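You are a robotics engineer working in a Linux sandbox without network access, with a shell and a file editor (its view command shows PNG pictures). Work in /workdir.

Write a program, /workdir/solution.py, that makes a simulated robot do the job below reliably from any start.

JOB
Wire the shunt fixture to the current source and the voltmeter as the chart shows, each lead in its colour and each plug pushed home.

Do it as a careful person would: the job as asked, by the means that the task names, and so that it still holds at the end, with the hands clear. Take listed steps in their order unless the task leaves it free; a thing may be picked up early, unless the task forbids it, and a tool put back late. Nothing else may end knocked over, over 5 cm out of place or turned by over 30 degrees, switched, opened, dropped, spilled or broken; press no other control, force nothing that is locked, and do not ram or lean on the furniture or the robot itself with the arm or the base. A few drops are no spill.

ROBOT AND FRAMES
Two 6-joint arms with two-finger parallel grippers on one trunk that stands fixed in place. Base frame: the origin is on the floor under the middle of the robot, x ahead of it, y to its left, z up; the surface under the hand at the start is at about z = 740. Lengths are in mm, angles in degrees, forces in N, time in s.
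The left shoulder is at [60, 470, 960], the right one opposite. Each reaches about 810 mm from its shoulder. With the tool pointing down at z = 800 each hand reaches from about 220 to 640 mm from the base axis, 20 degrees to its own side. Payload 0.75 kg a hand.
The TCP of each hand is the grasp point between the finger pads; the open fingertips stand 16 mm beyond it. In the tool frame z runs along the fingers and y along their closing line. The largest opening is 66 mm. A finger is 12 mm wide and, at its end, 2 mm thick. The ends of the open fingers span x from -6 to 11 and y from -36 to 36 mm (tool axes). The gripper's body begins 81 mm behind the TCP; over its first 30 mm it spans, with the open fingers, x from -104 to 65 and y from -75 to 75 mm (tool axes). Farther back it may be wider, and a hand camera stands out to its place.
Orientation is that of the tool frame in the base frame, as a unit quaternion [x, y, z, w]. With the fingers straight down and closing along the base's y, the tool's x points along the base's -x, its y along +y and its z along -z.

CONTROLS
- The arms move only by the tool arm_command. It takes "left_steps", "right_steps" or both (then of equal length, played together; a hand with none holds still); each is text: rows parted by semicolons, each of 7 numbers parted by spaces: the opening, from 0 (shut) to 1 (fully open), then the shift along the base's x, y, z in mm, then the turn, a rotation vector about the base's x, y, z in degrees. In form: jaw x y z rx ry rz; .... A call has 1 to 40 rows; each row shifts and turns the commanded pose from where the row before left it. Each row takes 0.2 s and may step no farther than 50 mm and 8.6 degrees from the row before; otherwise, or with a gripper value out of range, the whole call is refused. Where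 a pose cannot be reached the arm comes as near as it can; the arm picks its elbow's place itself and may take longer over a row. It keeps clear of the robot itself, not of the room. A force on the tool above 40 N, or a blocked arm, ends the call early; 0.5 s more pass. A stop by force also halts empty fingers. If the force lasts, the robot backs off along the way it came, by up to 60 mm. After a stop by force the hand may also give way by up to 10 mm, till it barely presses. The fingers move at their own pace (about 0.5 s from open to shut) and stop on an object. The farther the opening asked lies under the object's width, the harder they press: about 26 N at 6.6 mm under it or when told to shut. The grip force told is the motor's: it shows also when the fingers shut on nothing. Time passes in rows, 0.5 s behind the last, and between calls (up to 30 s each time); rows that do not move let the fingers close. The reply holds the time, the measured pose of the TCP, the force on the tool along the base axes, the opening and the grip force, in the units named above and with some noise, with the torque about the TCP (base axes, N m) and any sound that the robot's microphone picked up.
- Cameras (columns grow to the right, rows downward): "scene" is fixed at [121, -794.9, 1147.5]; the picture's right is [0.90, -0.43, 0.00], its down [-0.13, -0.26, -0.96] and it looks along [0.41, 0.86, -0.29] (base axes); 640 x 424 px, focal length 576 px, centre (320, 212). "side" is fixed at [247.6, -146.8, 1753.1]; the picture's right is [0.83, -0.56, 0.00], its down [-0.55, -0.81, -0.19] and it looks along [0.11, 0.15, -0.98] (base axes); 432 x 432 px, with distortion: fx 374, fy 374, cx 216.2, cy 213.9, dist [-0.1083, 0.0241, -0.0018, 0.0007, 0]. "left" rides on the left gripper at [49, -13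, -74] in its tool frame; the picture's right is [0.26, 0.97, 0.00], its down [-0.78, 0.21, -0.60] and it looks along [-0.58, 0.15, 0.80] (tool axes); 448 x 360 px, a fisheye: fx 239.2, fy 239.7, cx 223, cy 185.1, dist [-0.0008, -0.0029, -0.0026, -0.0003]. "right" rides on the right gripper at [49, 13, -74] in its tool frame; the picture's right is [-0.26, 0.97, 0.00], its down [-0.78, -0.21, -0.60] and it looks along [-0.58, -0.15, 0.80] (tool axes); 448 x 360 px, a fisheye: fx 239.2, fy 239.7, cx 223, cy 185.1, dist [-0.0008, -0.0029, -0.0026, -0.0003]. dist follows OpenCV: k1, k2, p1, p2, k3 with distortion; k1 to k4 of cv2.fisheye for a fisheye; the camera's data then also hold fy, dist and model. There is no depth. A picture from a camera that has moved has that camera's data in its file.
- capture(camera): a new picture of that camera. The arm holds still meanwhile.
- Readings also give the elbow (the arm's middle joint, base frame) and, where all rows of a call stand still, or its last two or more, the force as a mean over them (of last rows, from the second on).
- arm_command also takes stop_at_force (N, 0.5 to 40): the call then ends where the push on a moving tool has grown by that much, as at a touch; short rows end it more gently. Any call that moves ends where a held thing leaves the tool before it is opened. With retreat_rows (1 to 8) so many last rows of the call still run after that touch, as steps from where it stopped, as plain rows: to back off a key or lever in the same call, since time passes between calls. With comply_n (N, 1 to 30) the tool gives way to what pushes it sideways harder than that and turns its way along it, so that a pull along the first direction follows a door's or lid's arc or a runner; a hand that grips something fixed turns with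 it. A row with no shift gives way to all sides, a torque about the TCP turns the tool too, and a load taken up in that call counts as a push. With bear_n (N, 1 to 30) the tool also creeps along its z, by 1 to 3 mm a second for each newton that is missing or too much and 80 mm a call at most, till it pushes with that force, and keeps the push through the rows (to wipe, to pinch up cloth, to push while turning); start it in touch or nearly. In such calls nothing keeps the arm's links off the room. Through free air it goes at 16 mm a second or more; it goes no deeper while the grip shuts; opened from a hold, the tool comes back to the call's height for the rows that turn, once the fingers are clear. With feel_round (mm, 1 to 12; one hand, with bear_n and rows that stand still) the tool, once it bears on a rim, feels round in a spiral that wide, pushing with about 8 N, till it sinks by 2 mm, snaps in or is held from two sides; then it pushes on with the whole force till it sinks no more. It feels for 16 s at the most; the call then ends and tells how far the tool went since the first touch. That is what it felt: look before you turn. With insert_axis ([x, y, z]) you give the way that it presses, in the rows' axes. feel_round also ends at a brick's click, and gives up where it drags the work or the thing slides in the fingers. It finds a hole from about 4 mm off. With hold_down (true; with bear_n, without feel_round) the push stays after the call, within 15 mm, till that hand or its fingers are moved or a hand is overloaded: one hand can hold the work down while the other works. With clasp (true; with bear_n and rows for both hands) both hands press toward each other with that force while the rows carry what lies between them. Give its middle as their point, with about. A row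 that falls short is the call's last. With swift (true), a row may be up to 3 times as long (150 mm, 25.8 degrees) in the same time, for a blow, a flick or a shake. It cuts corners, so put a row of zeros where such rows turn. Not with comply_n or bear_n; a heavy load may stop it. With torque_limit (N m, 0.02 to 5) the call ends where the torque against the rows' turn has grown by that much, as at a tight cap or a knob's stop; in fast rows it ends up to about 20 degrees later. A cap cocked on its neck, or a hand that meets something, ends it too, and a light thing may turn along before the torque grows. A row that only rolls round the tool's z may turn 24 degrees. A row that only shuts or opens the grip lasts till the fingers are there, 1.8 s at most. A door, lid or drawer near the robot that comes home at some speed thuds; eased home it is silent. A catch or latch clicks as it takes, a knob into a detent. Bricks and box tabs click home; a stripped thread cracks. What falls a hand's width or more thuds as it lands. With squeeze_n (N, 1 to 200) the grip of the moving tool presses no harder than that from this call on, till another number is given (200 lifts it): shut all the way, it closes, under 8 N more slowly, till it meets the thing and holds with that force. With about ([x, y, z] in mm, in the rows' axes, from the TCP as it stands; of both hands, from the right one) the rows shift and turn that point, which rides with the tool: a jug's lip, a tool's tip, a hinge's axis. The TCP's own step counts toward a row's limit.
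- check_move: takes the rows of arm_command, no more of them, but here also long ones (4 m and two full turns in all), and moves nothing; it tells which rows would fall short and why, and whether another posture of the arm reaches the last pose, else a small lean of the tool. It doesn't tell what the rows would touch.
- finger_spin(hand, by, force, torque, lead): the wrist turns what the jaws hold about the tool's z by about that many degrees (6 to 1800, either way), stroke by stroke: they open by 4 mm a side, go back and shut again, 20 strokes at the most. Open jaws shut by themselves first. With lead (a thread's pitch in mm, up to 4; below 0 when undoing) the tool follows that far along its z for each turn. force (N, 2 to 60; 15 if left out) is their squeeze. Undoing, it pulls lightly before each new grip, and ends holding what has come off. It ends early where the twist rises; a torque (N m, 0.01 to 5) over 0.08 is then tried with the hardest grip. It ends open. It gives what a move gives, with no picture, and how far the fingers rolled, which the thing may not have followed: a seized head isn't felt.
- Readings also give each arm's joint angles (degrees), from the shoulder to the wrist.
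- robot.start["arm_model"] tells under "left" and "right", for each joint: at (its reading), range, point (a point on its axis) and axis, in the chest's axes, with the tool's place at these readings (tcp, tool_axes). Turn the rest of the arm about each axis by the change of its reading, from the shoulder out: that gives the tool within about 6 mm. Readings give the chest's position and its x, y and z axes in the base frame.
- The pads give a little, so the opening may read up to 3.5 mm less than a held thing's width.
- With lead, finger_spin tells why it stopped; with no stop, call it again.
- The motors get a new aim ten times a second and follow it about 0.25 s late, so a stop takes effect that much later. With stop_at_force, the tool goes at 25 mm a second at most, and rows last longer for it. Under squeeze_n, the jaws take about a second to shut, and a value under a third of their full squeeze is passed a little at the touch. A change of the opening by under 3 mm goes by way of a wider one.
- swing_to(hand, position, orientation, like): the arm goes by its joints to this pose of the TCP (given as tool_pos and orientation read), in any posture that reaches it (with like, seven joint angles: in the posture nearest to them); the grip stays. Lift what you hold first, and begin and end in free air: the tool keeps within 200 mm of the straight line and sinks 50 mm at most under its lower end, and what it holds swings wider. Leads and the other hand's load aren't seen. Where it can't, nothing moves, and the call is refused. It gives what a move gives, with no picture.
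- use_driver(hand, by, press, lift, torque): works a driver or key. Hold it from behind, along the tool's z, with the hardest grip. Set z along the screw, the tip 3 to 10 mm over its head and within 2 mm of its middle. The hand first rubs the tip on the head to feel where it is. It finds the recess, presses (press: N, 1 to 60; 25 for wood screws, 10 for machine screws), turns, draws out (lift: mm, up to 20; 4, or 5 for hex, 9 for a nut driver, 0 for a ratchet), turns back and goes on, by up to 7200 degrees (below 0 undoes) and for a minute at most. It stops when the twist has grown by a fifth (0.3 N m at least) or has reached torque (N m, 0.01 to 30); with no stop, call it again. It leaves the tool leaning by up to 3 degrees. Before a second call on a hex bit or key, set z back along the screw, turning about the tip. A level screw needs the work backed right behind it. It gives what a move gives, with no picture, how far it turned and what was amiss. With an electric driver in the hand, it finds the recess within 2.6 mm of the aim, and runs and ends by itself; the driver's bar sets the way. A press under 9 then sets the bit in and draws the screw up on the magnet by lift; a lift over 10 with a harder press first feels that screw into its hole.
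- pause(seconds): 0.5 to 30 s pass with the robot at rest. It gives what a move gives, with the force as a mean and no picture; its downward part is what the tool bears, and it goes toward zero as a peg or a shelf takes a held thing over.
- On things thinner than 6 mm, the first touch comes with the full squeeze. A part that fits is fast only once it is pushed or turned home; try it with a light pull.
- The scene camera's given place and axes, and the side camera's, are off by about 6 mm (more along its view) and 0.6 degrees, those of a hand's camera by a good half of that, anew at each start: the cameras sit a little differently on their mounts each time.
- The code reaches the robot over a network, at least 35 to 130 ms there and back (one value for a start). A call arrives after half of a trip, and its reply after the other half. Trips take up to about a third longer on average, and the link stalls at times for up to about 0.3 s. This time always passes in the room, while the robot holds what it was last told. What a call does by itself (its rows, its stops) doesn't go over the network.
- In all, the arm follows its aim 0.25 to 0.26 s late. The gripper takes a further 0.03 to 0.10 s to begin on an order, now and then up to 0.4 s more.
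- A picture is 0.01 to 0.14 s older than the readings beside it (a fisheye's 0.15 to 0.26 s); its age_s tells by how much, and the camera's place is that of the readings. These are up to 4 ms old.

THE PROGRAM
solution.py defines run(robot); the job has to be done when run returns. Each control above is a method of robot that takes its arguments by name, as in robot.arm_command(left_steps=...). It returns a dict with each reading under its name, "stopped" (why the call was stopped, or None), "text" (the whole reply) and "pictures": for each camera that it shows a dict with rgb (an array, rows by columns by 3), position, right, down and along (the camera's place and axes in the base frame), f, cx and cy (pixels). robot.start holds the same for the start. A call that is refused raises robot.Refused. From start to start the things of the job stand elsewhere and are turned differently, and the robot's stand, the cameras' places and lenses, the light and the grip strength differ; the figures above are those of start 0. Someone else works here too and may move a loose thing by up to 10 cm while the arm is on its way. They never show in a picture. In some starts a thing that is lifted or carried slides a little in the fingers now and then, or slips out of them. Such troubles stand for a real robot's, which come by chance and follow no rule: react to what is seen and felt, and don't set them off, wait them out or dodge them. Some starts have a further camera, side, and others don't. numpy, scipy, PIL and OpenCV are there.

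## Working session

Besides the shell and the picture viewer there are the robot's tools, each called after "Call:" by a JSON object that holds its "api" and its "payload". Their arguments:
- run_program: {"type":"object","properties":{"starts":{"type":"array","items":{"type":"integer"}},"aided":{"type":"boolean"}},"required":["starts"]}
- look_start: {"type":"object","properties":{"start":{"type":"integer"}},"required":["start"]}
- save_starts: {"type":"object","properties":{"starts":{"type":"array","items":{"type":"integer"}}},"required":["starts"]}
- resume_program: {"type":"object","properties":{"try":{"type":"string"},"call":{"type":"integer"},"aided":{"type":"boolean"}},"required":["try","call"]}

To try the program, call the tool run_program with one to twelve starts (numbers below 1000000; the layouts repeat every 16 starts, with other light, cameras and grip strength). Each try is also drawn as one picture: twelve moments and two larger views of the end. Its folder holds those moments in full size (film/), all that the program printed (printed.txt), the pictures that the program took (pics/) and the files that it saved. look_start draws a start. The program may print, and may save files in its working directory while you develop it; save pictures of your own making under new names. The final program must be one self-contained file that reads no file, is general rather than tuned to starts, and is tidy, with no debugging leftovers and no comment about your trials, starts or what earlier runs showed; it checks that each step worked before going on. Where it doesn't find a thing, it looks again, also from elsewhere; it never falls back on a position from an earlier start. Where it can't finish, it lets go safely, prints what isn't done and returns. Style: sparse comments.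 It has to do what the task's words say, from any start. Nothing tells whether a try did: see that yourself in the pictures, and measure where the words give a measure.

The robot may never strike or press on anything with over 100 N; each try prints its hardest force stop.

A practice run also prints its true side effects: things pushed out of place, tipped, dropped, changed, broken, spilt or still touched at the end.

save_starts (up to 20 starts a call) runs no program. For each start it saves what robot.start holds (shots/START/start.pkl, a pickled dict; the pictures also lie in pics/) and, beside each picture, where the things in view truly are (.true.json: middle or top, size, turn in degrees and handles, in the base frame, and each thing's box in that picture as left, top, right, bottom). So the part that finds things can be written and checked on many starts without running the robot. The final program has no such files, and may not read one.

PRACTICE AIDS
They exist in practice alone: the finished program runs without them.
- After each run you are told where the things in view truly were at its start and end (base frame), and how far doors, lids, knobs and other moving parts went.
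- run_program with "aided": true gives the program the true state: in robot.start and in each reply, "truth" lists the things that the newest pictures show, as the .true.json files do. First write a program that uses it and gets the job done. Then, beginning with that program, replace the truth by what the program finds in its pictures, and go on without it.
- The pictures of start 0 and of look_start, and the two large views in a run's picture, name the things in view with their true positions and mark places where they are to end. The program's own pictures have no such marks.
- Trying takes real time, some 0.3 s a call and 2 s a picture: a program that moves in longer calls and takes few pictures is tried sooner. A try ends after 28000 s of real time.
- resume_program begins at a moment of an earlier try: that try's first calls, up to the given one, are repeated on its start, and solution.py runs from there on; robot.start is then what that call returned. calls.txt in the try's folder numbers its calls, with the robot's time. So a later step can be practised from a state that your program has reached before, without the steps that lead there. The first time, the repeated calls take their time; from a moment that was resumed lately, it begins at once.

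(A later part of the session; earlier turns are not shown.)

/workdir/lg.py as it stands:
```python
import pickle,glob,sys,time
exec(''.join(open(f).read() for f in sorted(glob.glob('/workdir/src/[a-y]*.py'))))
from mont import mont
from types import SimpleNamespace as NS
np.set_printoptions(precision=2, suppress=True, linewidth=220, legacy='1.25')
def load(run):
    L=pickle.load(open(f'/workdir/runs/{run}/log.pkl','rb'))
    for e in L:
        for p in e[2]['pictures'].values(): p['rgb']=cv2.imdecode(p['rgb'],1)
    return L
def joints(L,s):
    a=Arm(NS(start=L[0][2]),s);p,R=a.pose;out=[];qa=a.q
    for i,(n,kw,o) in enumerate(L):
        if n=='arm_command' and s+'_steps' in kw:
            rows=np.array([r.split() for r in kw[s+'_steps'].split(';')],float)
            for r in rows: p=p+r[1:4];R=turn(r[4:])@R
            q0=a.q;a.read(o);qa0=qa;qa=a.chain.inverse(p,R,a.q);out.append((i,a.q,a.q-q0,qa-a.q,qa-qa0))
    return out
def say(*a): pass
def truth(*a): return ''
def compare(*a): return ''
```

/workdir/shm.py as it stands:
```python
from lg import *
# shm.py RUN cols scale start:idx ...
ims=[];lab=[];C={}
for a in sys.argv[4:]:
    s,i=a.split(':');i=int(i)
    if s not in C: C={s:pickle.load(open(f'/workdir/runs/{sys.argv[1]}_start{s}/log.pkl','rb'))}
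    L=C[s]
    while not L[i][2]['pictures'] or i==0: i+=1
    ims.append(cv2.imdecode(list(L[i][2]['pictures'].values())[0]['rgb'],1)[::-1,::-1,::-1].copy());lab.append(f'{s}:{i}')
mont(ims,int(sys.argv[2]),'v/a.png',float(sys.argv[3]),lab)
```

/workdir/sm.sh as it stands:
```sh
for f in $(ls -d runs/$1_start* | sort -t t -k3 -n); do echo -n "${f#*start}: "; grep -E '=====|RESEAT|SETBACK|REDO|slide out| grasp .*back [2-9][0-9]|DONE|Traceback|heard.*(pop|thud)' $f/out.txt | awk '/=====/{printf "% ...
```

Call:
{"api": "run_program", "payload": {"starts": [9,12,14,15,20,21,23,24], "aided": true}}

```text
start 9: the program ran to its end; ended at 974 s after 536 calls; force stops 1, the hardest at 40 N; side effects: none; picture: runs/012_start9/film.png
truly, at the start (base frame, mm): red patch lead middle [288.0, -112.0, 743.0]; red banana plug middle [396.0, -65.0, 746.0], turned -79.0 degrees; red banana plug middle [406.0, -113.0, 746.0], turned -79.0 degrees; black patch lead middle [250.0, 174.0, 743.0]; black banana plug middle [366.0, 155.0, 746.0], turned -111.0 degrees; black banana plug middle [349.0, 110.0, 746.0], turned -111.0 degrees; yellow patch lead middle [312.0, -228.0, 743.0]; yellow banana plug middle [418.0, -177.0, 746.0], turned -76.0 degrees; yellow banana plug middle [429.0, -224.0, 746.0], turned -76.0 degrees; blue patch lead middle [319.0, 63.0, 743.0]; blue banana plug middle [435.0, 86.0, 746.0], turned -91.0 degrees; blue banana plug middle [434.0, 38.0, 746.0], turned -91.0 degrees; bench voltmeter middle [553.0, -165.0, 787.0], turned -90.0 degrees; brass thumb nut middle [365.0, 287.0, 750.0], turned -90.0 degrees; brass thumb nut middle [420.0, 287.0, 750.0], turned -90.0 degrees; current source middle [553.0, 145.0, 787.0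], turned -90.0 degrees
truly, at the end (base frame, mm): red patch lead middle [385.0, 19.0, 758.0]; red banana plug middle [493.0, 78.0, 776.0], turned -68.0 degrees; red banana plug middle [483.0, 32.0, 776.0], turned -87.0 degrees; black patch lead middle [389.0, -1.0, 761.0]; black banana plug middle [479.0, 113.0, 776.0], turned -68.0 degrees; black banana plug middle [489.0, -82.0, 776.0], turned -87.0 degrees; yellow patch lead middle [372.0, -70.0, 760.0]; yellow banana plug middle [485.0, -6.0, 776.0], turned -87.0 degrees; yellow banana plug middle [482.0, -132.0, 776.0], turned -88.0 degrees; blue patch lead middle [373.0, -107.0, 759.0]; blue banana plug middle [486.0, -44.0, 776.0], turned -87.0 degrees; blue banana plug middle [484.0, -170.0, 776.0], turned -89.0 degrees; brass thumb nut middle [365.0, 287.0, 750.0], turned -90.0 degrees; steel pillar middle [380.0, 340.0, 752.0], turned -90.0 degrees; brass thumb nut middle [420.0, 287.0, 750.0], turned -90.0 degrees; steel pillar middle [430.0, 340.0, 752.0], turned -90.0 degrees
Trying again: the left arm was stopped: stopped in row 3 (left hand): the arm was blocked; the commanded pose is now the measured one
All eight plugs are home.

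start 12: the program ran to its end; ended at 869 s after 462 calls; force stops 0; side effects: none; picture: runs/012_start12/film.png
truly, at the start (base frame, mm): red patch lead middle [292.0, -50.0, 743.0]; red banana plug middle [409.0, -48.0, 746.0], turned -101.0 degrees; red banana plug middle [400.0, -95.0, 746.0], turned -101.0 degrees; black patch lead middle [315.0, 126.0, 743.0]; black banana plug middle [408.0, 200.0, 746.0], turned -63.0 degrees; black banana plug middle [428.0, 156.0, 746.0], turned -64.0 degrees; yellow patch lead middle [249.0, -176.0, 743.0]; yellow banana plug middle [363.0, -147.0, 746.0], turned -88.0 degrees; yellow banana plug middle [365.0, -195.0, 746.0], turned -88.0 degrees; blue patch lead middle [314.0, 3.0, 746.0]; blue banana plug middle [416.0, 52.0, 746.0], turned 120.0 degrees; blue banana plug middle [425.0, 26.0, 747.0], turned 99.0 degrees; bench voltmeter middle [567.0, -169.0, 787.0], turned -89.0 degrees; shunt fixture middle [553.0, -10.0, 797.0], turned -90.0 degrees; current source middle [553.0, 145.0, 787.0], turned -90.0 degrees; brass thumb nut middle [365.0, 287.0, 750.0], turned -90.0 degrees
truly, at the end (base frame, mm): red patch lead middle [378.0, 49.0, 758.0]; red banana plug middle [484.0, 107.0, 776.0], turned -90.0 degrees; red banana plug middle [485.0, 48.0, 776.0], turned -91.0 degrees; black patch lead middle [385.0, 45.0, 761.0]; black banana plug middle [484.0, 145.0, 776.0], turned -90.0 degrees; black banana plug middle [484.0, -66.0, 776.0], turned -91.0 degrees; yellow patch lead middle [383.0, -62.0, 759.0]; yellow banana plug middle [485.0, 10.0, 776.0], turned -91.0 degrees; yellow banana plug middle [498.0, -132.0, 776.0], turned -90.0 degrees; blue patch lead middle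 [392.0, -66.0, 770.0]; blue banana plug middle [484.0, -28.0, 776.0], turned -91.0 degrees; blue banana plug middle [498.0, -169.0, 776.0], turned -91.0 degrees; brass thumb nut middle [365.0, 287.0, 750.0], turned -90.0 degrees; steel pillar middle [380.0, 340.0, 752.0], turned -90.0 degrees; brass thumb nut middle [420.0, 287.0, 750.0], turned -90.0 degrees; red test board middle [310.0, 410.0, 748.0], turned -94.0 degrees
All eight plugs are home.

start 14: the program ran to its end; ended at 836 s after 439 calls; force stops 0; side effects: none; picture: runs/012_start14/film.png
truly, at the start (base frame, mm): red patch lead middle [285.0, -148.0, 743.0]; red banana plug middle [388.0, -92.0, 746.0], turned -73.0 degrees; red banana plug middle [402.0, -138.0, 746.0], turned -73.0 degrees; black patch lead middle [266.0, 88.0, 743.0]; black banana plug middle [370.0, 143.0, 746.0], turned -74.0 degrees; black banana plug middle [383.0, 96.0, 746.0], turned -74.0 degrees; yellow patch lead middle [283.0, -225.0, 743.0]; yellow banana plug middle [398.0, -203.0, 746.0], turned -91.0 degrees; yellow banana plug middle [397.0, -251.0, 746.0], turned -91.0 degrees; blue patch lead middle [328.0, 8.0, 743.0]; blue banana plug middle [446.0, 15.0, 746.0], turned -99.0 degrees; blue banana plug middle [439.0, -33.0, 746.0], turned -99.0 degrees; brass thumb nut middle [365.0, 237.0, 750.0], turned -90.0 degrees; current source middle [553.0, 95.0, 787.0], turned -90.0 degrees; brass thumb nut middle [420.0, 237.0, 750.0], turned -90.0 degrees; brass thumb nut middle [475.0, 237.0, 750.0], turned -90.0 degrees
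truly, at the end (base frame, mm): red patch lead middle [370.0, 32.0, 758.0]; red banana plug middle [483.0, 57.0, 776.0], turned -90.0 degrees; red banana plug middle [483.0, -3.0, 776.0], turned -90.0 degrees; black patch lead middle [383.0, -12.0, 759.0]; black banana plug middle [484.0, 95.0, 776.0], turned -90.0 degrees; black banana plug middle [484.0, -117.0, 776.0], turned -91.0 degrees; yellow patch lead middle [377.0, -107.0, 760.0]; yellow banana plug middle [484.0, -41.0, 776.0], turned -90.0 degrees; yellow banana plug middle [492.0, -176.0, 776.0], turned -95.0 degrees; blue patch lead middle [380.0, -137.0, 754.0]; blue banana plug middle [484.0, -79.0, 776.0], turned -90.0 degrees; blue banana plug middle [489.0, -214.0, 776.0], turned -95.0 degrees; brass thumb nut middle [365.0, 237.0, 750.0], turned -90.0 degrees; steel pillar middle [380.0, 290.0, 752.0], turned -90.0 degrees; red test board middle [310.0, 360.0, 748.0], turned -94.0 degrees; brass thumb nut middle [420.0, 237.0, 750.0], turned -90.0 degrees
All eight plugs are home.

start 15: the program ran to its end; ended at 770 s after 404 calls; force stops 0; side effects: none; picture: runs/012_start15/film.png
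truly, at the start (base frame, mm): red patch lead middle [329.0, -58.0, 743.0]; red banana plug middle [440.0, -18.0, 746.0], turned -82.0 degrees; red banana plug middle [447.0, -65.0, 746.0], turned -82.0 degrees; black patch lead middle [327.0, 240.0, 743.0]; black banana plug middle [444.0, 227.0, 746.0], turned -108.0 degrees; black banana plug middle [429.0, 181.0, 746.0], turned -108.0 degrees; yellow patch lead middle [290.0, -160.0, 743.0]; yellow banana plug middle [408.0, -165.0, 746.0], turned -104.0 degrees; yellow banana plug middle [396.0, -211.0, 746.0], turned -104.0 degrees; blue patch lead middle [270.0, 62.0, 743.0]; blue banana plug middle [386.0, 81.0, 746.0], turned -93.0 degrees; blue banana plug middle [384.0, 33.0, 746.0], turned -93.0 degrees; brass thumb nut middle [365.0, 287.0, 750.0], turned -90.0 degrees; brass thumb nut middle [420.0, 287.0, 750.0], turned -90.0 degrees; current source middle [553.0, 145.0, 787.0], turned -90.0 degrees; steel pillar middle [380.0, 340.0, 752.0], turned -90.0 degrees
truly, at the end (base frame, mm): red patch lead middle [397.0, 26.0, 762.0]; red banana plug middle [483.0, 107.0, 776.0], turned -89.0 degrees; red banana plug middle [484.0, 47.0, 776.0], turned -90.0 degrees; black patch lead middle [382.0, 38.0, 761.0]; black banana plug middle [484.0, 145.0, 776.0], turned -90.0 degrees; black banana plug middle [483.0, -67.0, 776.0], turned -90.0 degrees; yellow patch lead middle [376.0, -57.0, 756.0]; yellow banana plug middle [483.0, 9.0, 776.0], turned -90.0 degrees; yellow banana plug middle [488.0, -127.0, 776.0], turned -93.0 degrees; blue patch lead middle [374.0, -90.0, 759.0]; blue banana plug middle [484.0, -29.0, 776.0], turned -91.0 degrees; blue banana plug middle [485.0, -164.0, 776.0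], turned -93.0 degrees; brass thumb nut middle [365.0, 287.0, 750.0], turned -90.0 degrees; steel pillar middle [380.0, 340.0, 752.0], turned -90.0 degrees; brass thumb nut middle [420.0, 287.0, 750.0], turned -90.0 degrees; red test board middle [310.0, 410.0, 748.0], turned -94.0 degrees
All eight plugs are home.

start 20: the program ran to its end; ended at 982 s after 521 calls; force stops 0; side effects: none; picture: runs/012_start20/film.png
truly, at the start (base frame, mm): red patch lead middle [332.0, -68.0, 744.0]; red banana plug middle [448.0, -90.0, 746.0], turned -115.0 degrees; red banana plug middle [430.0, -131.0, 746.0], turned -113.0 degrees; black patch lead middle [314.0, 103.0, 743.0]; black banana plug middle [429.0, 126.0, 746.0], turned -91.0 degrees; black banana plug middle [428.0, 78.0, 746.0], turned -91.0 degrees; yellow patch lead middle [287.0, -204.0, 743.0]; yellow banana plug middle [404.0, -214.0, 746.0], turned -107.0 degrees; yellow banana plug middle [391.0, -260.0, 746.0], turned -107.0 degrees; blue patch lead middle [281.0, -70.0, 743.0]; blue banana plug middle [369.0, 8.0, 747.0], turned -62.0 degrees; blue banana plug middle [397.0, -38.0, 746.0], turned -64.0 degrees; current source middle [540.0, 97.0, 787.0], turned -88.0 degrees; brass thumb nut middle [365.0, 237.0, 750.0], turned -90.0 degrees; brass thumb nut middle [420.0, 237.0, 750.0], turned -90.0 degrees; brass thumb nut middle [475.0, 237.0, 750.0], turned -90.0 degrees
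truly, at the end (base frame, mm): red patch lead middle [373.0, -3.0, 757.0]; red banana plug middle [473.0, 57.0, 776.0], turned -88.0 degrees; red banana plug middle [484.0, -2.0, 776.0], turned -90.0 degrees; black patch lead middle [378.0, -9.0, 758.0]; black banana plug middle [471.0, 95.0, 776.0], turned -88.0 degrees; black banana plug middle [482.0, -116.0, 776.0], turned -91.0 degrees; yellow patch lead middle [374.0, -97.0, 766.0]; yellow banana plug middle [484.0, -40.0, 776.0], turned -90.0 degrees; yellow banana plug middle [488.0, -164.0, 776.0], turned -97.0 degrees; blue patch lead middle [409.0, -94.0, 763.0]; blue banana plug middle [483.0, -78.0, 776.0], turned -90.0 degrees; blue banana plug middle [482.0, -201.0, 776.0], turned -98.0 degrees; brass thumb nut middle [365.0, 237.0, 750.0], turned -90.0 degrees; steel pillar middle [380.0, 290.0, 752.0], turned -90.0 degrees; red test board middle [310.0, 360.0, 748.0], turned -94.0 degrees; white retaining cap middle [250.0, 389.0, 748.0], turned -90.0 degrees
Trying again: the red lead is caught
All eight plugs are home.

start 21: the program ran to its end; ended at 1044 s after 514 calls; force stops 0; side effects: none; picture: runs/012_start21/film.png
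truly, at the start (base frame, mm): red patch lead middle [273.0, -87.0, 743.0]; red banana plug middle [375.0, -29.0, 746.0], turned -72.0 degrees; red banana plug middle [390.0, -74.0, 746.0], turned -72.0 degrees; black patch lead middle [316.0, 132.0, 743.0]; black banana plug middle [428.0, 169.0, 746.0], turned -83.0 degrees; black banana plug middle [433.0, 121.0, 746.0], turned -83.0 degrees; yellow patch lead middle [278.0, -164.0, 743.0]; yellow banana plug middle [391.0, -132.0, 746.0], turned -86.0 degrees; yellow banana plug middle [394.0, -180.0, 746.0], turned -86.0 degrees; blue patch lead middle [331.0, 21.0, 743.0]; blue banana plug middle [439.0, 70.0, 746.0], turned -78.0 degrees; blue banana plug middle [449.0, 23.0, 746.0], turned -78.0 degrees; bench voltmeter middle [553.0, -165.0, 787.0], turned -90.0 degrees; shunt fixture middle [553.0, -10.0, 797.0], turned -90.0 degrees; brass thumb nut middle [365.0, 287.0, 750.0], turned -90.0 degrees; current source middle [548.0, 148.0, 787.0], turned -88.0 degrees
truly, at the end (base frame, mm): red patch lead middle [370.0, 68.0, 755.0]; red banana plug middle [480.0, 107.0, 776.0], turned -87.0 degrees; red banana plug middle [484.0, 47.0, 776.0], turned -90.0 degrees; black patch lead middle [379.0, 38.0, 761.0]; black banana plug middle [479.0, 145.0, 776.0], turned -87.0 degrees; black banana plug middle [483.0, -67.0, 776.0], turned -91.0 degrees; yellow patch lead middle [373.0, -57.0, 760.0]; yellow banana plug middle [484.0, 9.0, 776.0], turned -90.0 degrees; yellow banana plug middle [484.0, -127.0, 776.0], turned -91.0 degrees; blue patch lead middle [435.0, -37.0, 770.0]; blue banana plug middle [484.0, -29.0, 776.0], turned -90.0 degrees; blue banana plug middle [484.0, -164.0, 776.0],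 turned -92.0 degrees; brass thumb nut middle [365.0, 287.0, 750.0], turned -90.0 degrees; steel pillar middle [380.0, 340.0, 752.0], turned -90.0 degrees; brass thumb nut middle [420.0, 287.0, 750.0], turned -90.0 degrees; steel pillar middle [430.0, 340.0, 752.0], turned -90.0 degrees
Trying again: the black plug is not where it was
Trying again: the black plug is not where it was
All eight plugs are home.

start 23: the program ran to its end; ended at 1674 s after 773 calls; force stops 0; side effects: none; picture: runs/012_start23/film.png
truly, at the start (base frame, mm): red patch lead middle [324.0, -110.0, 743.0]; red banana plug middle [434.0, -69.0, 746.0], turned -81.0 degrees; red banana plug middle [442.0, -116.0, 746.0], turned -81.0 degrees; black patch lead middle [270.0, 154.0, 743.0]; black banana plug middle [377.0, 202.0, 746.0], turned -78.0 degrees; black banana plug middle [387.0, 155.0, 746.0], turned -78.0 degrees; yellow patch lead middle [363.0, -211.0, 743.0]; yellow banana plug middle [467.0, -156.0, 746.0], turned -74.0 degrees; yellow banana plug middle [480.0, -202.0, 746.0], turned -74.0 degrees; blue patch lead middle [302.0, 42.0, 743.0]; blue banana plug middle [419.0, 30.0, 746.0], turned -108.0 degrees; blue banana plug middle [404.0, -16.0, 746.0], turned -108.0 degrees; current source middle [537.0, 150.0, 787.0], turned -87.0 degrees; brass thumb nut middle [365.0, 287.0, 750.0], turned -90.0 degrees; brass thumb nut middle [420.0, 287.0, 750.0], turned -90.0 degrees; shunt fixture middle [553.0, -10.0, 797.0], turned -90.0 degrees
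truly, at the end (base frame, mm): red patch lead middle [337.0, 29.0, 754.0]; red banana plug middle [470.0, 108.0, 776.0], turned -86.0 degrees; red banana plug middle [396.0, -81.0, 755.0], turned -108.0 degrees; black patch lead middle [376.0, 33.0, 758.0]; black banana plug middle [467.0, 146.0, 776.0], turned -86.0 degrees; black banana plug middle [484.0, -67.0, 776.0], turned -90.0 degrees; yellow patch lead middle [404.0, -88.0, 762.0]; yellow banana plug middle [484.0, 9.0, 776.0], turned -90.0 degrees; yellow banana plug middle [516.0, -133.0, 776.0], turned -90.0 degrees; blue patch lead middle [424.0, -54.0, 757.0]; blue banana plug middle [422.0, -33.0, 762.0], turned -10.0 degrees; blue banana plug middle [515.0, -171.0, 776.0], turned -90.0 degrees; brass thumb nut middle [365.0, 287.0, 750.0], turned -90.0 degrees; steel pillar middle [380.0, 340.0, 752.0], turned -90.0 degrees; brass thumb nut middle [420.0, 287.0, 750.0], turned -90.0 degrees; red test board middle [310.0, 410.0, 748.0], turned -94.0 degrees
Trying again: the blue plug is not where it was
Trying again: something lies in the way of the fingers
Trying again: the red plug cannot be brought to A in this grasp
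Trying again: the blue plug is not where it was
Trying again: the blue plug is not where it was
Trying again: the red plug cannot be brought to A in this grasp
Trying again: the blue plug is not where it was
Trying again: the fingers did not close on the lead alone
Trying again: the blue plug is not where it was
Trying again: the red plug cannot be brought to A in this grasp
Trying again: the blue plug is not where it was
Trying again: the red plug is not where it was
Trying again: the blue plug is not where it was
Trying again: the fingers did not close on the lead alone
Trying again: the fingers did not close on the lead alone
Trying again: the fingers did not close on the lead alone
Trying again: the blue plug is not where it was
Trying again: the red plug is not where it was
Trying again: the blue plug is not where it was
Not done: the red plug in A, the blue plug in C

start 24: the program ran to its end; ended at 1015 s after 510 calls; force stops 0; side effects: none; picture: runs/012_start24/film.png
truly, at the start (base frame, mm): red patch lead middle [298.0, -66.0, 743.0]; red banana plug middle [410.0, -30.0, 746.0], turned -83.0 degrees; red banana plug middle [416.0, -77.0, 746.0], turned -84.0 degrees; black patch lead middle [294.0, 213.0, 743.0]; black banana plug middle [410.0, 172.0, 746.0], turned -114.0 degrees; black banana plug middle [377.0, 142.0, 746.0], turned -118.0 degrees; yellow patch lead middle [303.0, -143.0, 743.0]; yellow banana plug middle [421.0, -148.0, 746.0], turned -106.0 degrees; yellow banana plug middle [407.0, -194.0, 746.0], turned -106.0 degrees; blue patch lead middle [328.0, 95.0, 743.0]; blue banana plug middle [443.0, 76.0, 746.0], turned -110.0 degrees; blue banana plug middle [428.0, 30.0, 746.0], turned -113.0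 degrees; bench voltmeter middle [547.0, -171.0, 787.0], turned -87.0 degrees; brass thumb nut middle [365.0, 287.0, 750.0], turned -90.0 degrees; current source middle [553.0, 145.0, 787.0], turned -90.0 degrees; brass thumb nut middle [420.0, 287.0, 750.0], turned -90.0 degrees
truly, at the end (base frame, mm): red patch lead middle [394.0, 36.0, 760.0]; red banana plug middle [483.0, 107.0, 776.0], turned -90.0 degrees; red banana plug middle [484.0, 47.0, 776.0], turned -90.0 degrees; black patch lead middle [383.0, 35.0, 760.0]; black banana plug middle [484.0, 145.0, 776.0], turned -90.0 degrees; black banana plug middle [484.0, -67.0, 776.0], turned -90.0 degrees; yellow patch lead middle [372.0, -62.0, 757.0]; yellow banana plug middle [483.0, 8.0, 776.0], turned -89.0 degrees; yellow banana plug middle [479.0, -132.0, 776.0], turned -89.0 degrees; blue patch lead middle [383.0, -85.0, 762.0]; blue banana plug middle [485.0, -30.0, 776.0], turned -94.0 degrees; blue banana plug middle [480.0, -170.0, 776.0], turned -90.0 degrees; brass thumb nut middle [365.0, 287.0, 750.0], turned -90.0 degrees; steel pillar middle [380.0, 340.0, 752.0], turned -90.0 degrees; brass thumb nut middle [420.0, 287.0, 750.0], turned -90.0 degrees; steel pillar middle [430.0, 340.0, 752.0], turned -90.0 degrees
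All eight plugs are home.
```

```bash
cd /workdir && bash sm.sh 012 | cut -c1-700; cat > bx.py <<'E'
import pickle,sys,glob,numpy as np
for run in sorted(glob.glob(f'runs/{sys.argv[1]}_start*')):
    L=pickle.load(open(run+'/log.pkl','rb'));last={};out=[]
    for i,(n,kw,o) in enumerate(L):
        for t in o.get('truth') or []:
            if t['name'].split()[0] in('current','shunt','bench'):
                v=np.r_[t['centre'][:2],t['yaw']];k=t['name'][:3]
                if k in last and np.abs(v-last[k]).max()>2.5: out.append('%d:%s%s'%(i,k,(v-last[k]).astype(int).tolist()))
                last[k]=v
    print(run[9:],*out)
E
python3 bx.py 012
```

```text
9: 47:D(lr) 109:COM(lr) 171:MINUS(ll) 210:PLUS(ll) 250:A(rr) 290:C(ll) [304 SETBACK] 332:C(rr) [344 slide] 373:B(rr) 414:VOLTS(rr) [480 RESEAT] [532 DONE] 
12: 48:PLUS(ll) 86:B(rr) 125:VOLTS(rr) 167:COM(rr) [202 RESEAT] 239:D(lr) 302:C(ll) [tug36] 366:MINUS(ll) 405:A(rr) [459 DONE] 
14: 62:PLUS(rl) 125:COM(rr) 161:C(rr) 204:D(rr) 248:MINUS(ll) [280 RESEAT] 304:A(rr) [315 slide] 344:B(rr) 385:VOLTS(rr) [436 DONE] 
15: 47:B(rr) 87:VOLTS(rr) 126:COM(rr) 169:PLUS(ll) [180 slide] 206:A(rr) 246:C(rr) 287:D(lr) 351:MINUS(ll) [401 DONE] 
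20: 61:COM(rr) 99:PLUS(rl) [124 thud] 165:C(rr) [177 slide] 206:D(lr) 269:MINUS(ll) 308:A(rr) [319 slide] [330 REDO] [340 REDO] [347 SETBACK] 371:A(rr) [384 slide] 414:B(rr) 456:VOLTS(rr) [518 DONE] 
21: 46:PLUS(ll) 84:COM(lr) 151:C(ll) 191:A(ll) 232:D(lr) [262 SETBACK] 284:D(rr) [289 SETBACK] 312:B(rr) 355:MINUS(ll) 414:VOLTS(rr) 453:D(rr) [512 DONE] 
23: 46:PLUS(rl) 112:D(lr) 179:B(rr) 227:VOLTS(rr) 267:COM(rr) 320:C(ll) [tug41] [348 SETBACK] 358:A(rr) [369 SETBACK] 381:A(rr) [398 SETBACK] 420:C(rr) [424 SETBACK] 434:MINUS(ll) 472:C(rr) [475 SETBACK] 485:A(rr) [497 slide] [501 SETBACK] 522:C(rr) [529 SETBACK] 539:A(rr) [553 SETBACK] 565:C(rr) [570 SETBACK] 580:A(rr) [593 SETBACK] 614:C(rr) [618 SETBACK] 628:A(rr) [632 SETBACK] 641:C(rr) [647 SETBACK] 656:A(rr) [673 SETBACK] 685:C(rr) [699 SETBACK] 712:A(rr) [728 SETBACK] 740:C(ll) [744 SETBACK] 754:A(rr) [757 SETBACK] 766:C(ll) [769 SETBACK] 
24: 47:PLUS(ll) 85:B(rr) 124:VOLTS(rr) [156 RESEAT] 180:COM(rr) [193 slide] 240:A(rr) [tug21] [251 slide] 308:D(lr) 392:MINUS(ll) 430:C(ll) [tug66] [466 slide] [508 DONE] 
start12
start14
start15
start20 374:ben[-2, 4, -7]
start21
start23
start24
start9 303:shu[0, -7, 4] 303:cur[-7, -7, 15] 304:shu[1, -3, -1] 304:cur[-4, 0, 5] 309:cur[-1, 0, 3]
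```

```bash
cd /workdir && sed -n '/^290 ====/,/^304 SETB/p' runs/012_start9/out.txt | cut -c1-170; python3 - <<'E'
import pickle,numpy as np
L=pickle.load(open('runs/012_start9/log.pkl','rb'))
for i in range(294,310):
    n,kw,o=L[i];r=np.array([x.split() for x in kw.get('left_steps','0 0 0 0 0 0 0').split(';')],float)
    if n!='capture': print(i,r[:,1:].sum(0).round().astype(int),o['left_tool_pos'],o['left_wrist_force'],o['left_finger_gap'],o['left_joint angles'][3:])
E
python3 shm.py 012 4 .85 9:286 9:294 9:296 9:320 23:316 23:324 23:346 23:353 23:362 23:384 23:423 23:762
```

```text
290 ===== C [397.01 116.55 745.78  64.97  -0.75] left left
293 hover [397.01 116.55 745.78  64.97  -0.75] (4.0, 0.0) [[395.44, 118.32, 745.21, 58.43, -10.23, 0.82]]
293 grasp cost 0.30 back -4 roll 0.0 room 11.4 11.4
297 over [-1.47 -0.97 -0.28]
299 down [-0.59 -1.51  1.3 ] 23.3
301 grip [-1.57 -0.77  1.58] 11.0
303 MOVE miss [ 51.85  57.16 -18.68]
304 SETBACK the left arm was stopped: stopped in row 3 (left hand): the arm was blocked; the commanded pose is now the measured one
294 [0 0 0 0 0 0] [393.6, 119.0, 802.8] [-4.7, 4.0, 0.7] 0.2 [74.1, -13.4, 72.4, 126.7]
295 [ -8 -11  -8  -1   0  -7] [387.8, 108.2, 796.3] [0.3, 0.0, 2.2] 0.2 [75.3, -14.1, 69.3, 122.6]
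296 [  6   8 -13   0   0   0] [392.8, 114.1, 784.8] [1.2, -1.8, 2.5] 0.2 [76.7, -14.8, 66.8, 122.3]
297 [  2   5 -13   0   0   1] [393.1, 118.0, 771.6] [0.4, 0.7, 2.5] 0.2 [77.2, -15.2, 65.6, 122.8]
298 [0 0 0 0 0 0] [393.7, 119.4, 770.7] [0.0, 1.3, 3.0] 23.1 [77.2, -15.2, 65.6, 122.6]
299 [  6   9 -17   0   0   0] [398.5, 125.0, 756.2] [1.4, -3.2, 9.0] 23.3 [78.5, -15.7, 62.6, 122.7]
300 [ 0 -4  6 -1  0  0] [398.3, 125.0, 756.3] [6.1, -8.0, 3.4] 23.2 [78.7, -15.9, 62.4, 122.7]
301 [0 0 0 0 0 0] [397.5, 125.7, 756.5] [2.4, -5.2, 1.9] 11.0 [78.8, -15.7, 62.5, 122.6]
302 [ 4 -6 70 -2 -1 -1] [400.4, 126.8, 810.1] [1.8, -1.1, -7.4] 10.9 [77.6, -14.9, 69.2, 120.5]
303 [ -18 -145  -16  -12   -7  -58] [437.8, 37.9, 792.3] [-8.4, 34.9, 1.7] 11.1 [71.5, -9.6, 48.0, 70.0]
304 [-48 -61  38  -5  -4  -6] [447.9, 41.6, 795.3] [3.1, -2.5, 1.5] 10.9 [70.5, -9.8, 48.3, 70.5]
305 [-48  -2   7   0   0   0] [411.0, 51.9, 789.3] [12.0, -6.3, -5.7] 10.9 [80.2, -12.6, 44.8, 76.9]
306 [-11 -11   6  -1   0  -1] [410.0, 50.5, 792.6] [9.8, -0.1, -7.1] 11.0 [80.6, -12.8, 44.4, 77.4]
307 [ 2 -3 24  0  0  0] [409.3, 52.9, 805.8] [7.7, 7.8, -10.6] 11.0 [79.7, -12.4, 47.7, 76.5]
308 [ 15 -43 -13   8   0 -10] [443.7, 29.7, 801.4] [-12.5, 36.4, -3.9] 11.1 [56.1, -12.6, 64.7, 65.3]
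309 [-14 -29  29  -3  -3  -3] [454.0, 37.7, 803.3] [1.9, -1.5, -0.2] 10.9 [55.2, -12.7, 65.4, 65.3]
```

View /workdir/v/a.png

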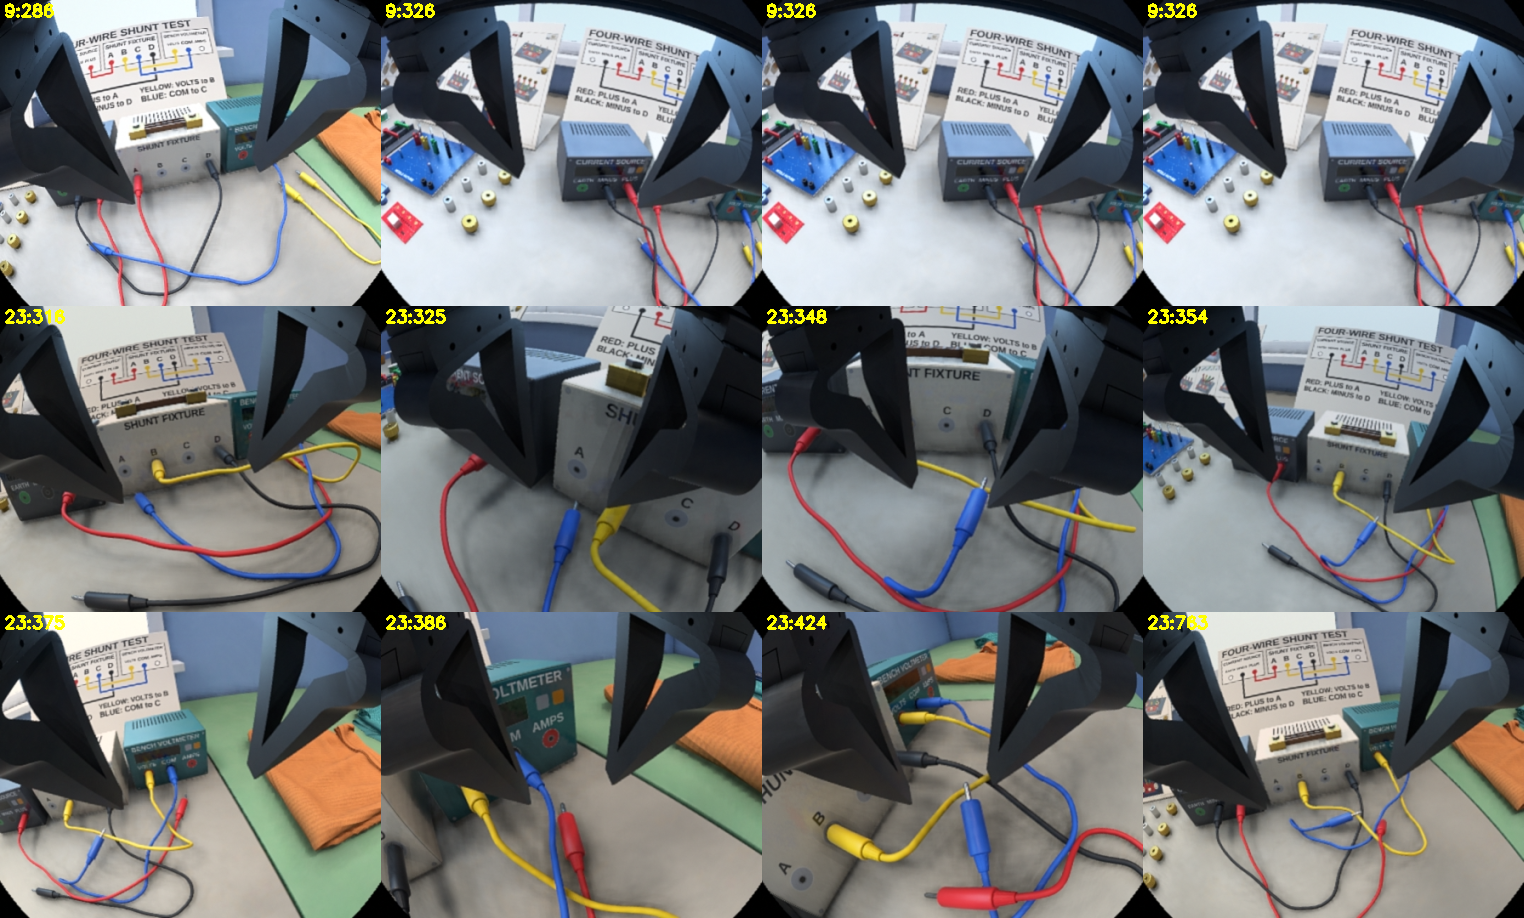

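```bash
cd /workdir && python3 shm.py 012 3 1.15 9:293 9:105 9:167 20:312 20:326 20:345 21:262 21:288 24:455; ls runs/012_start9/film; sed -n '/^308 ====/,/^347 SETB/p' runs/012_start20/out.txt | grep -v held | cut -c1-170
```

```text
00_0s.png
01_29s.png
02_70s.png
03_93s.png
04_159s.png
05_199s.png
06_303s.png
07_389s.png
08_543s.png
09_678s.png
10_883s.png
11_974s.png
308 ===== A [ 436.67 -212.37  745.53  -29.74   -4.  ] right right
311 hover [ 436.67 -212.37  745.53  -29.74   -4.  ] (4.0, 0.0) [[437.07, -212.35, 746.23, -27.2, -6.06, 0.6]]
311 grasp cost 1.59 back 0 roll 0.0 room 11.4 7.4
315 over [-0.75  1.09  0.43]
317 down [ 0.55 -1.06  0.39] 19.1
319 grip [ 1.49 -1.68  0.7 ] 11.2
319 slide out [-7.52  0.  ]
322 MOVE miss [ 26.51 -27.47 -11.46]
324 approach 85 roll 18.0 match 0.97 miss [-75.37  -3.93  24.59] mouth [ 0.28 -0.38 -0.67] T [-25.   60.   -0.1] yaw 2 tilt 90 box [553.0, -60.0]
326 approach 28 roll 18.0 match 0.97 miss [-45.86   6.44   0.77] mouth [ 1.18 -0.15 -0.1 ] T [-25.   60.   -0.1] yaw 2 tilt 90 box [553.0, -60.0]
328 approach 12 roll 18.0 match 0.95 miss [-17.95   5.76   0.96] mouth [ 1.63  0.17 -0.44] T [-46.    5.    0.9] yaw 2 tilt 90 box [553.0, -60.0]
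330 approach 4 roll 18.0 match 0.94 miss [-8.53  4.53 -0.07] mouth [ 1.32  0.43 -0.16] T [-37.    4.   -0.1] yaw 1 tilt 90 box [553.0, -60.0]
330 REDO
334 approach 85 roll 18.0 match 0.98 miss [-80.67  -5.13  16.41] mouth [ 1.18 -0.11 -0.45] T [-25.   60.   -0.1] yaw 2 tilt 90 box [553.0, -60.0]
336 approach 28 roll 18.0 match 0.97 miss [-40.83   5.73  -1.81] mouth [ 1.09 -0.11 -0.3 ] T [-25.   60.   -0.1] yaw 2 tilt 90 box [553.0, -60.0]
338 approach 12 roll 18.0 match 0.95 miss [-17.98   5.38  -1.  ] mouth [ 1.67  0.15 -0.11] T [-45.    5.   -2.1] yaw 2 tilt 91 box [553.0, -60.0]
340 approach 4 roll 18.0 match 0.94 miss [-5.86  2.97  1.36] mouth [ 1.54  0.51 -0.06] T [-33.    3.   -0.1] yaw 3 tilt 92 box [553.0, -60.0]
340 REDO
344 approach 85 roll 18.0 match 0.98 miss [-80.67  -5.37  13.8 ] mouth [ 1.18 -0.34 -0.61] T [-25.   60.   -0.1] yaw 2 tilt 90 box [553.0, -60.0]
346 approach 28 roll 18.0 match 0.97 miss [-41.61   8.54   0.7 ] mouth [1.03 0.11 0.06] T [-25.   60.   -0.1] yaw 2 tilt 90 box [553.0, -60.0]
347 SETBACK the red lead is caught
```

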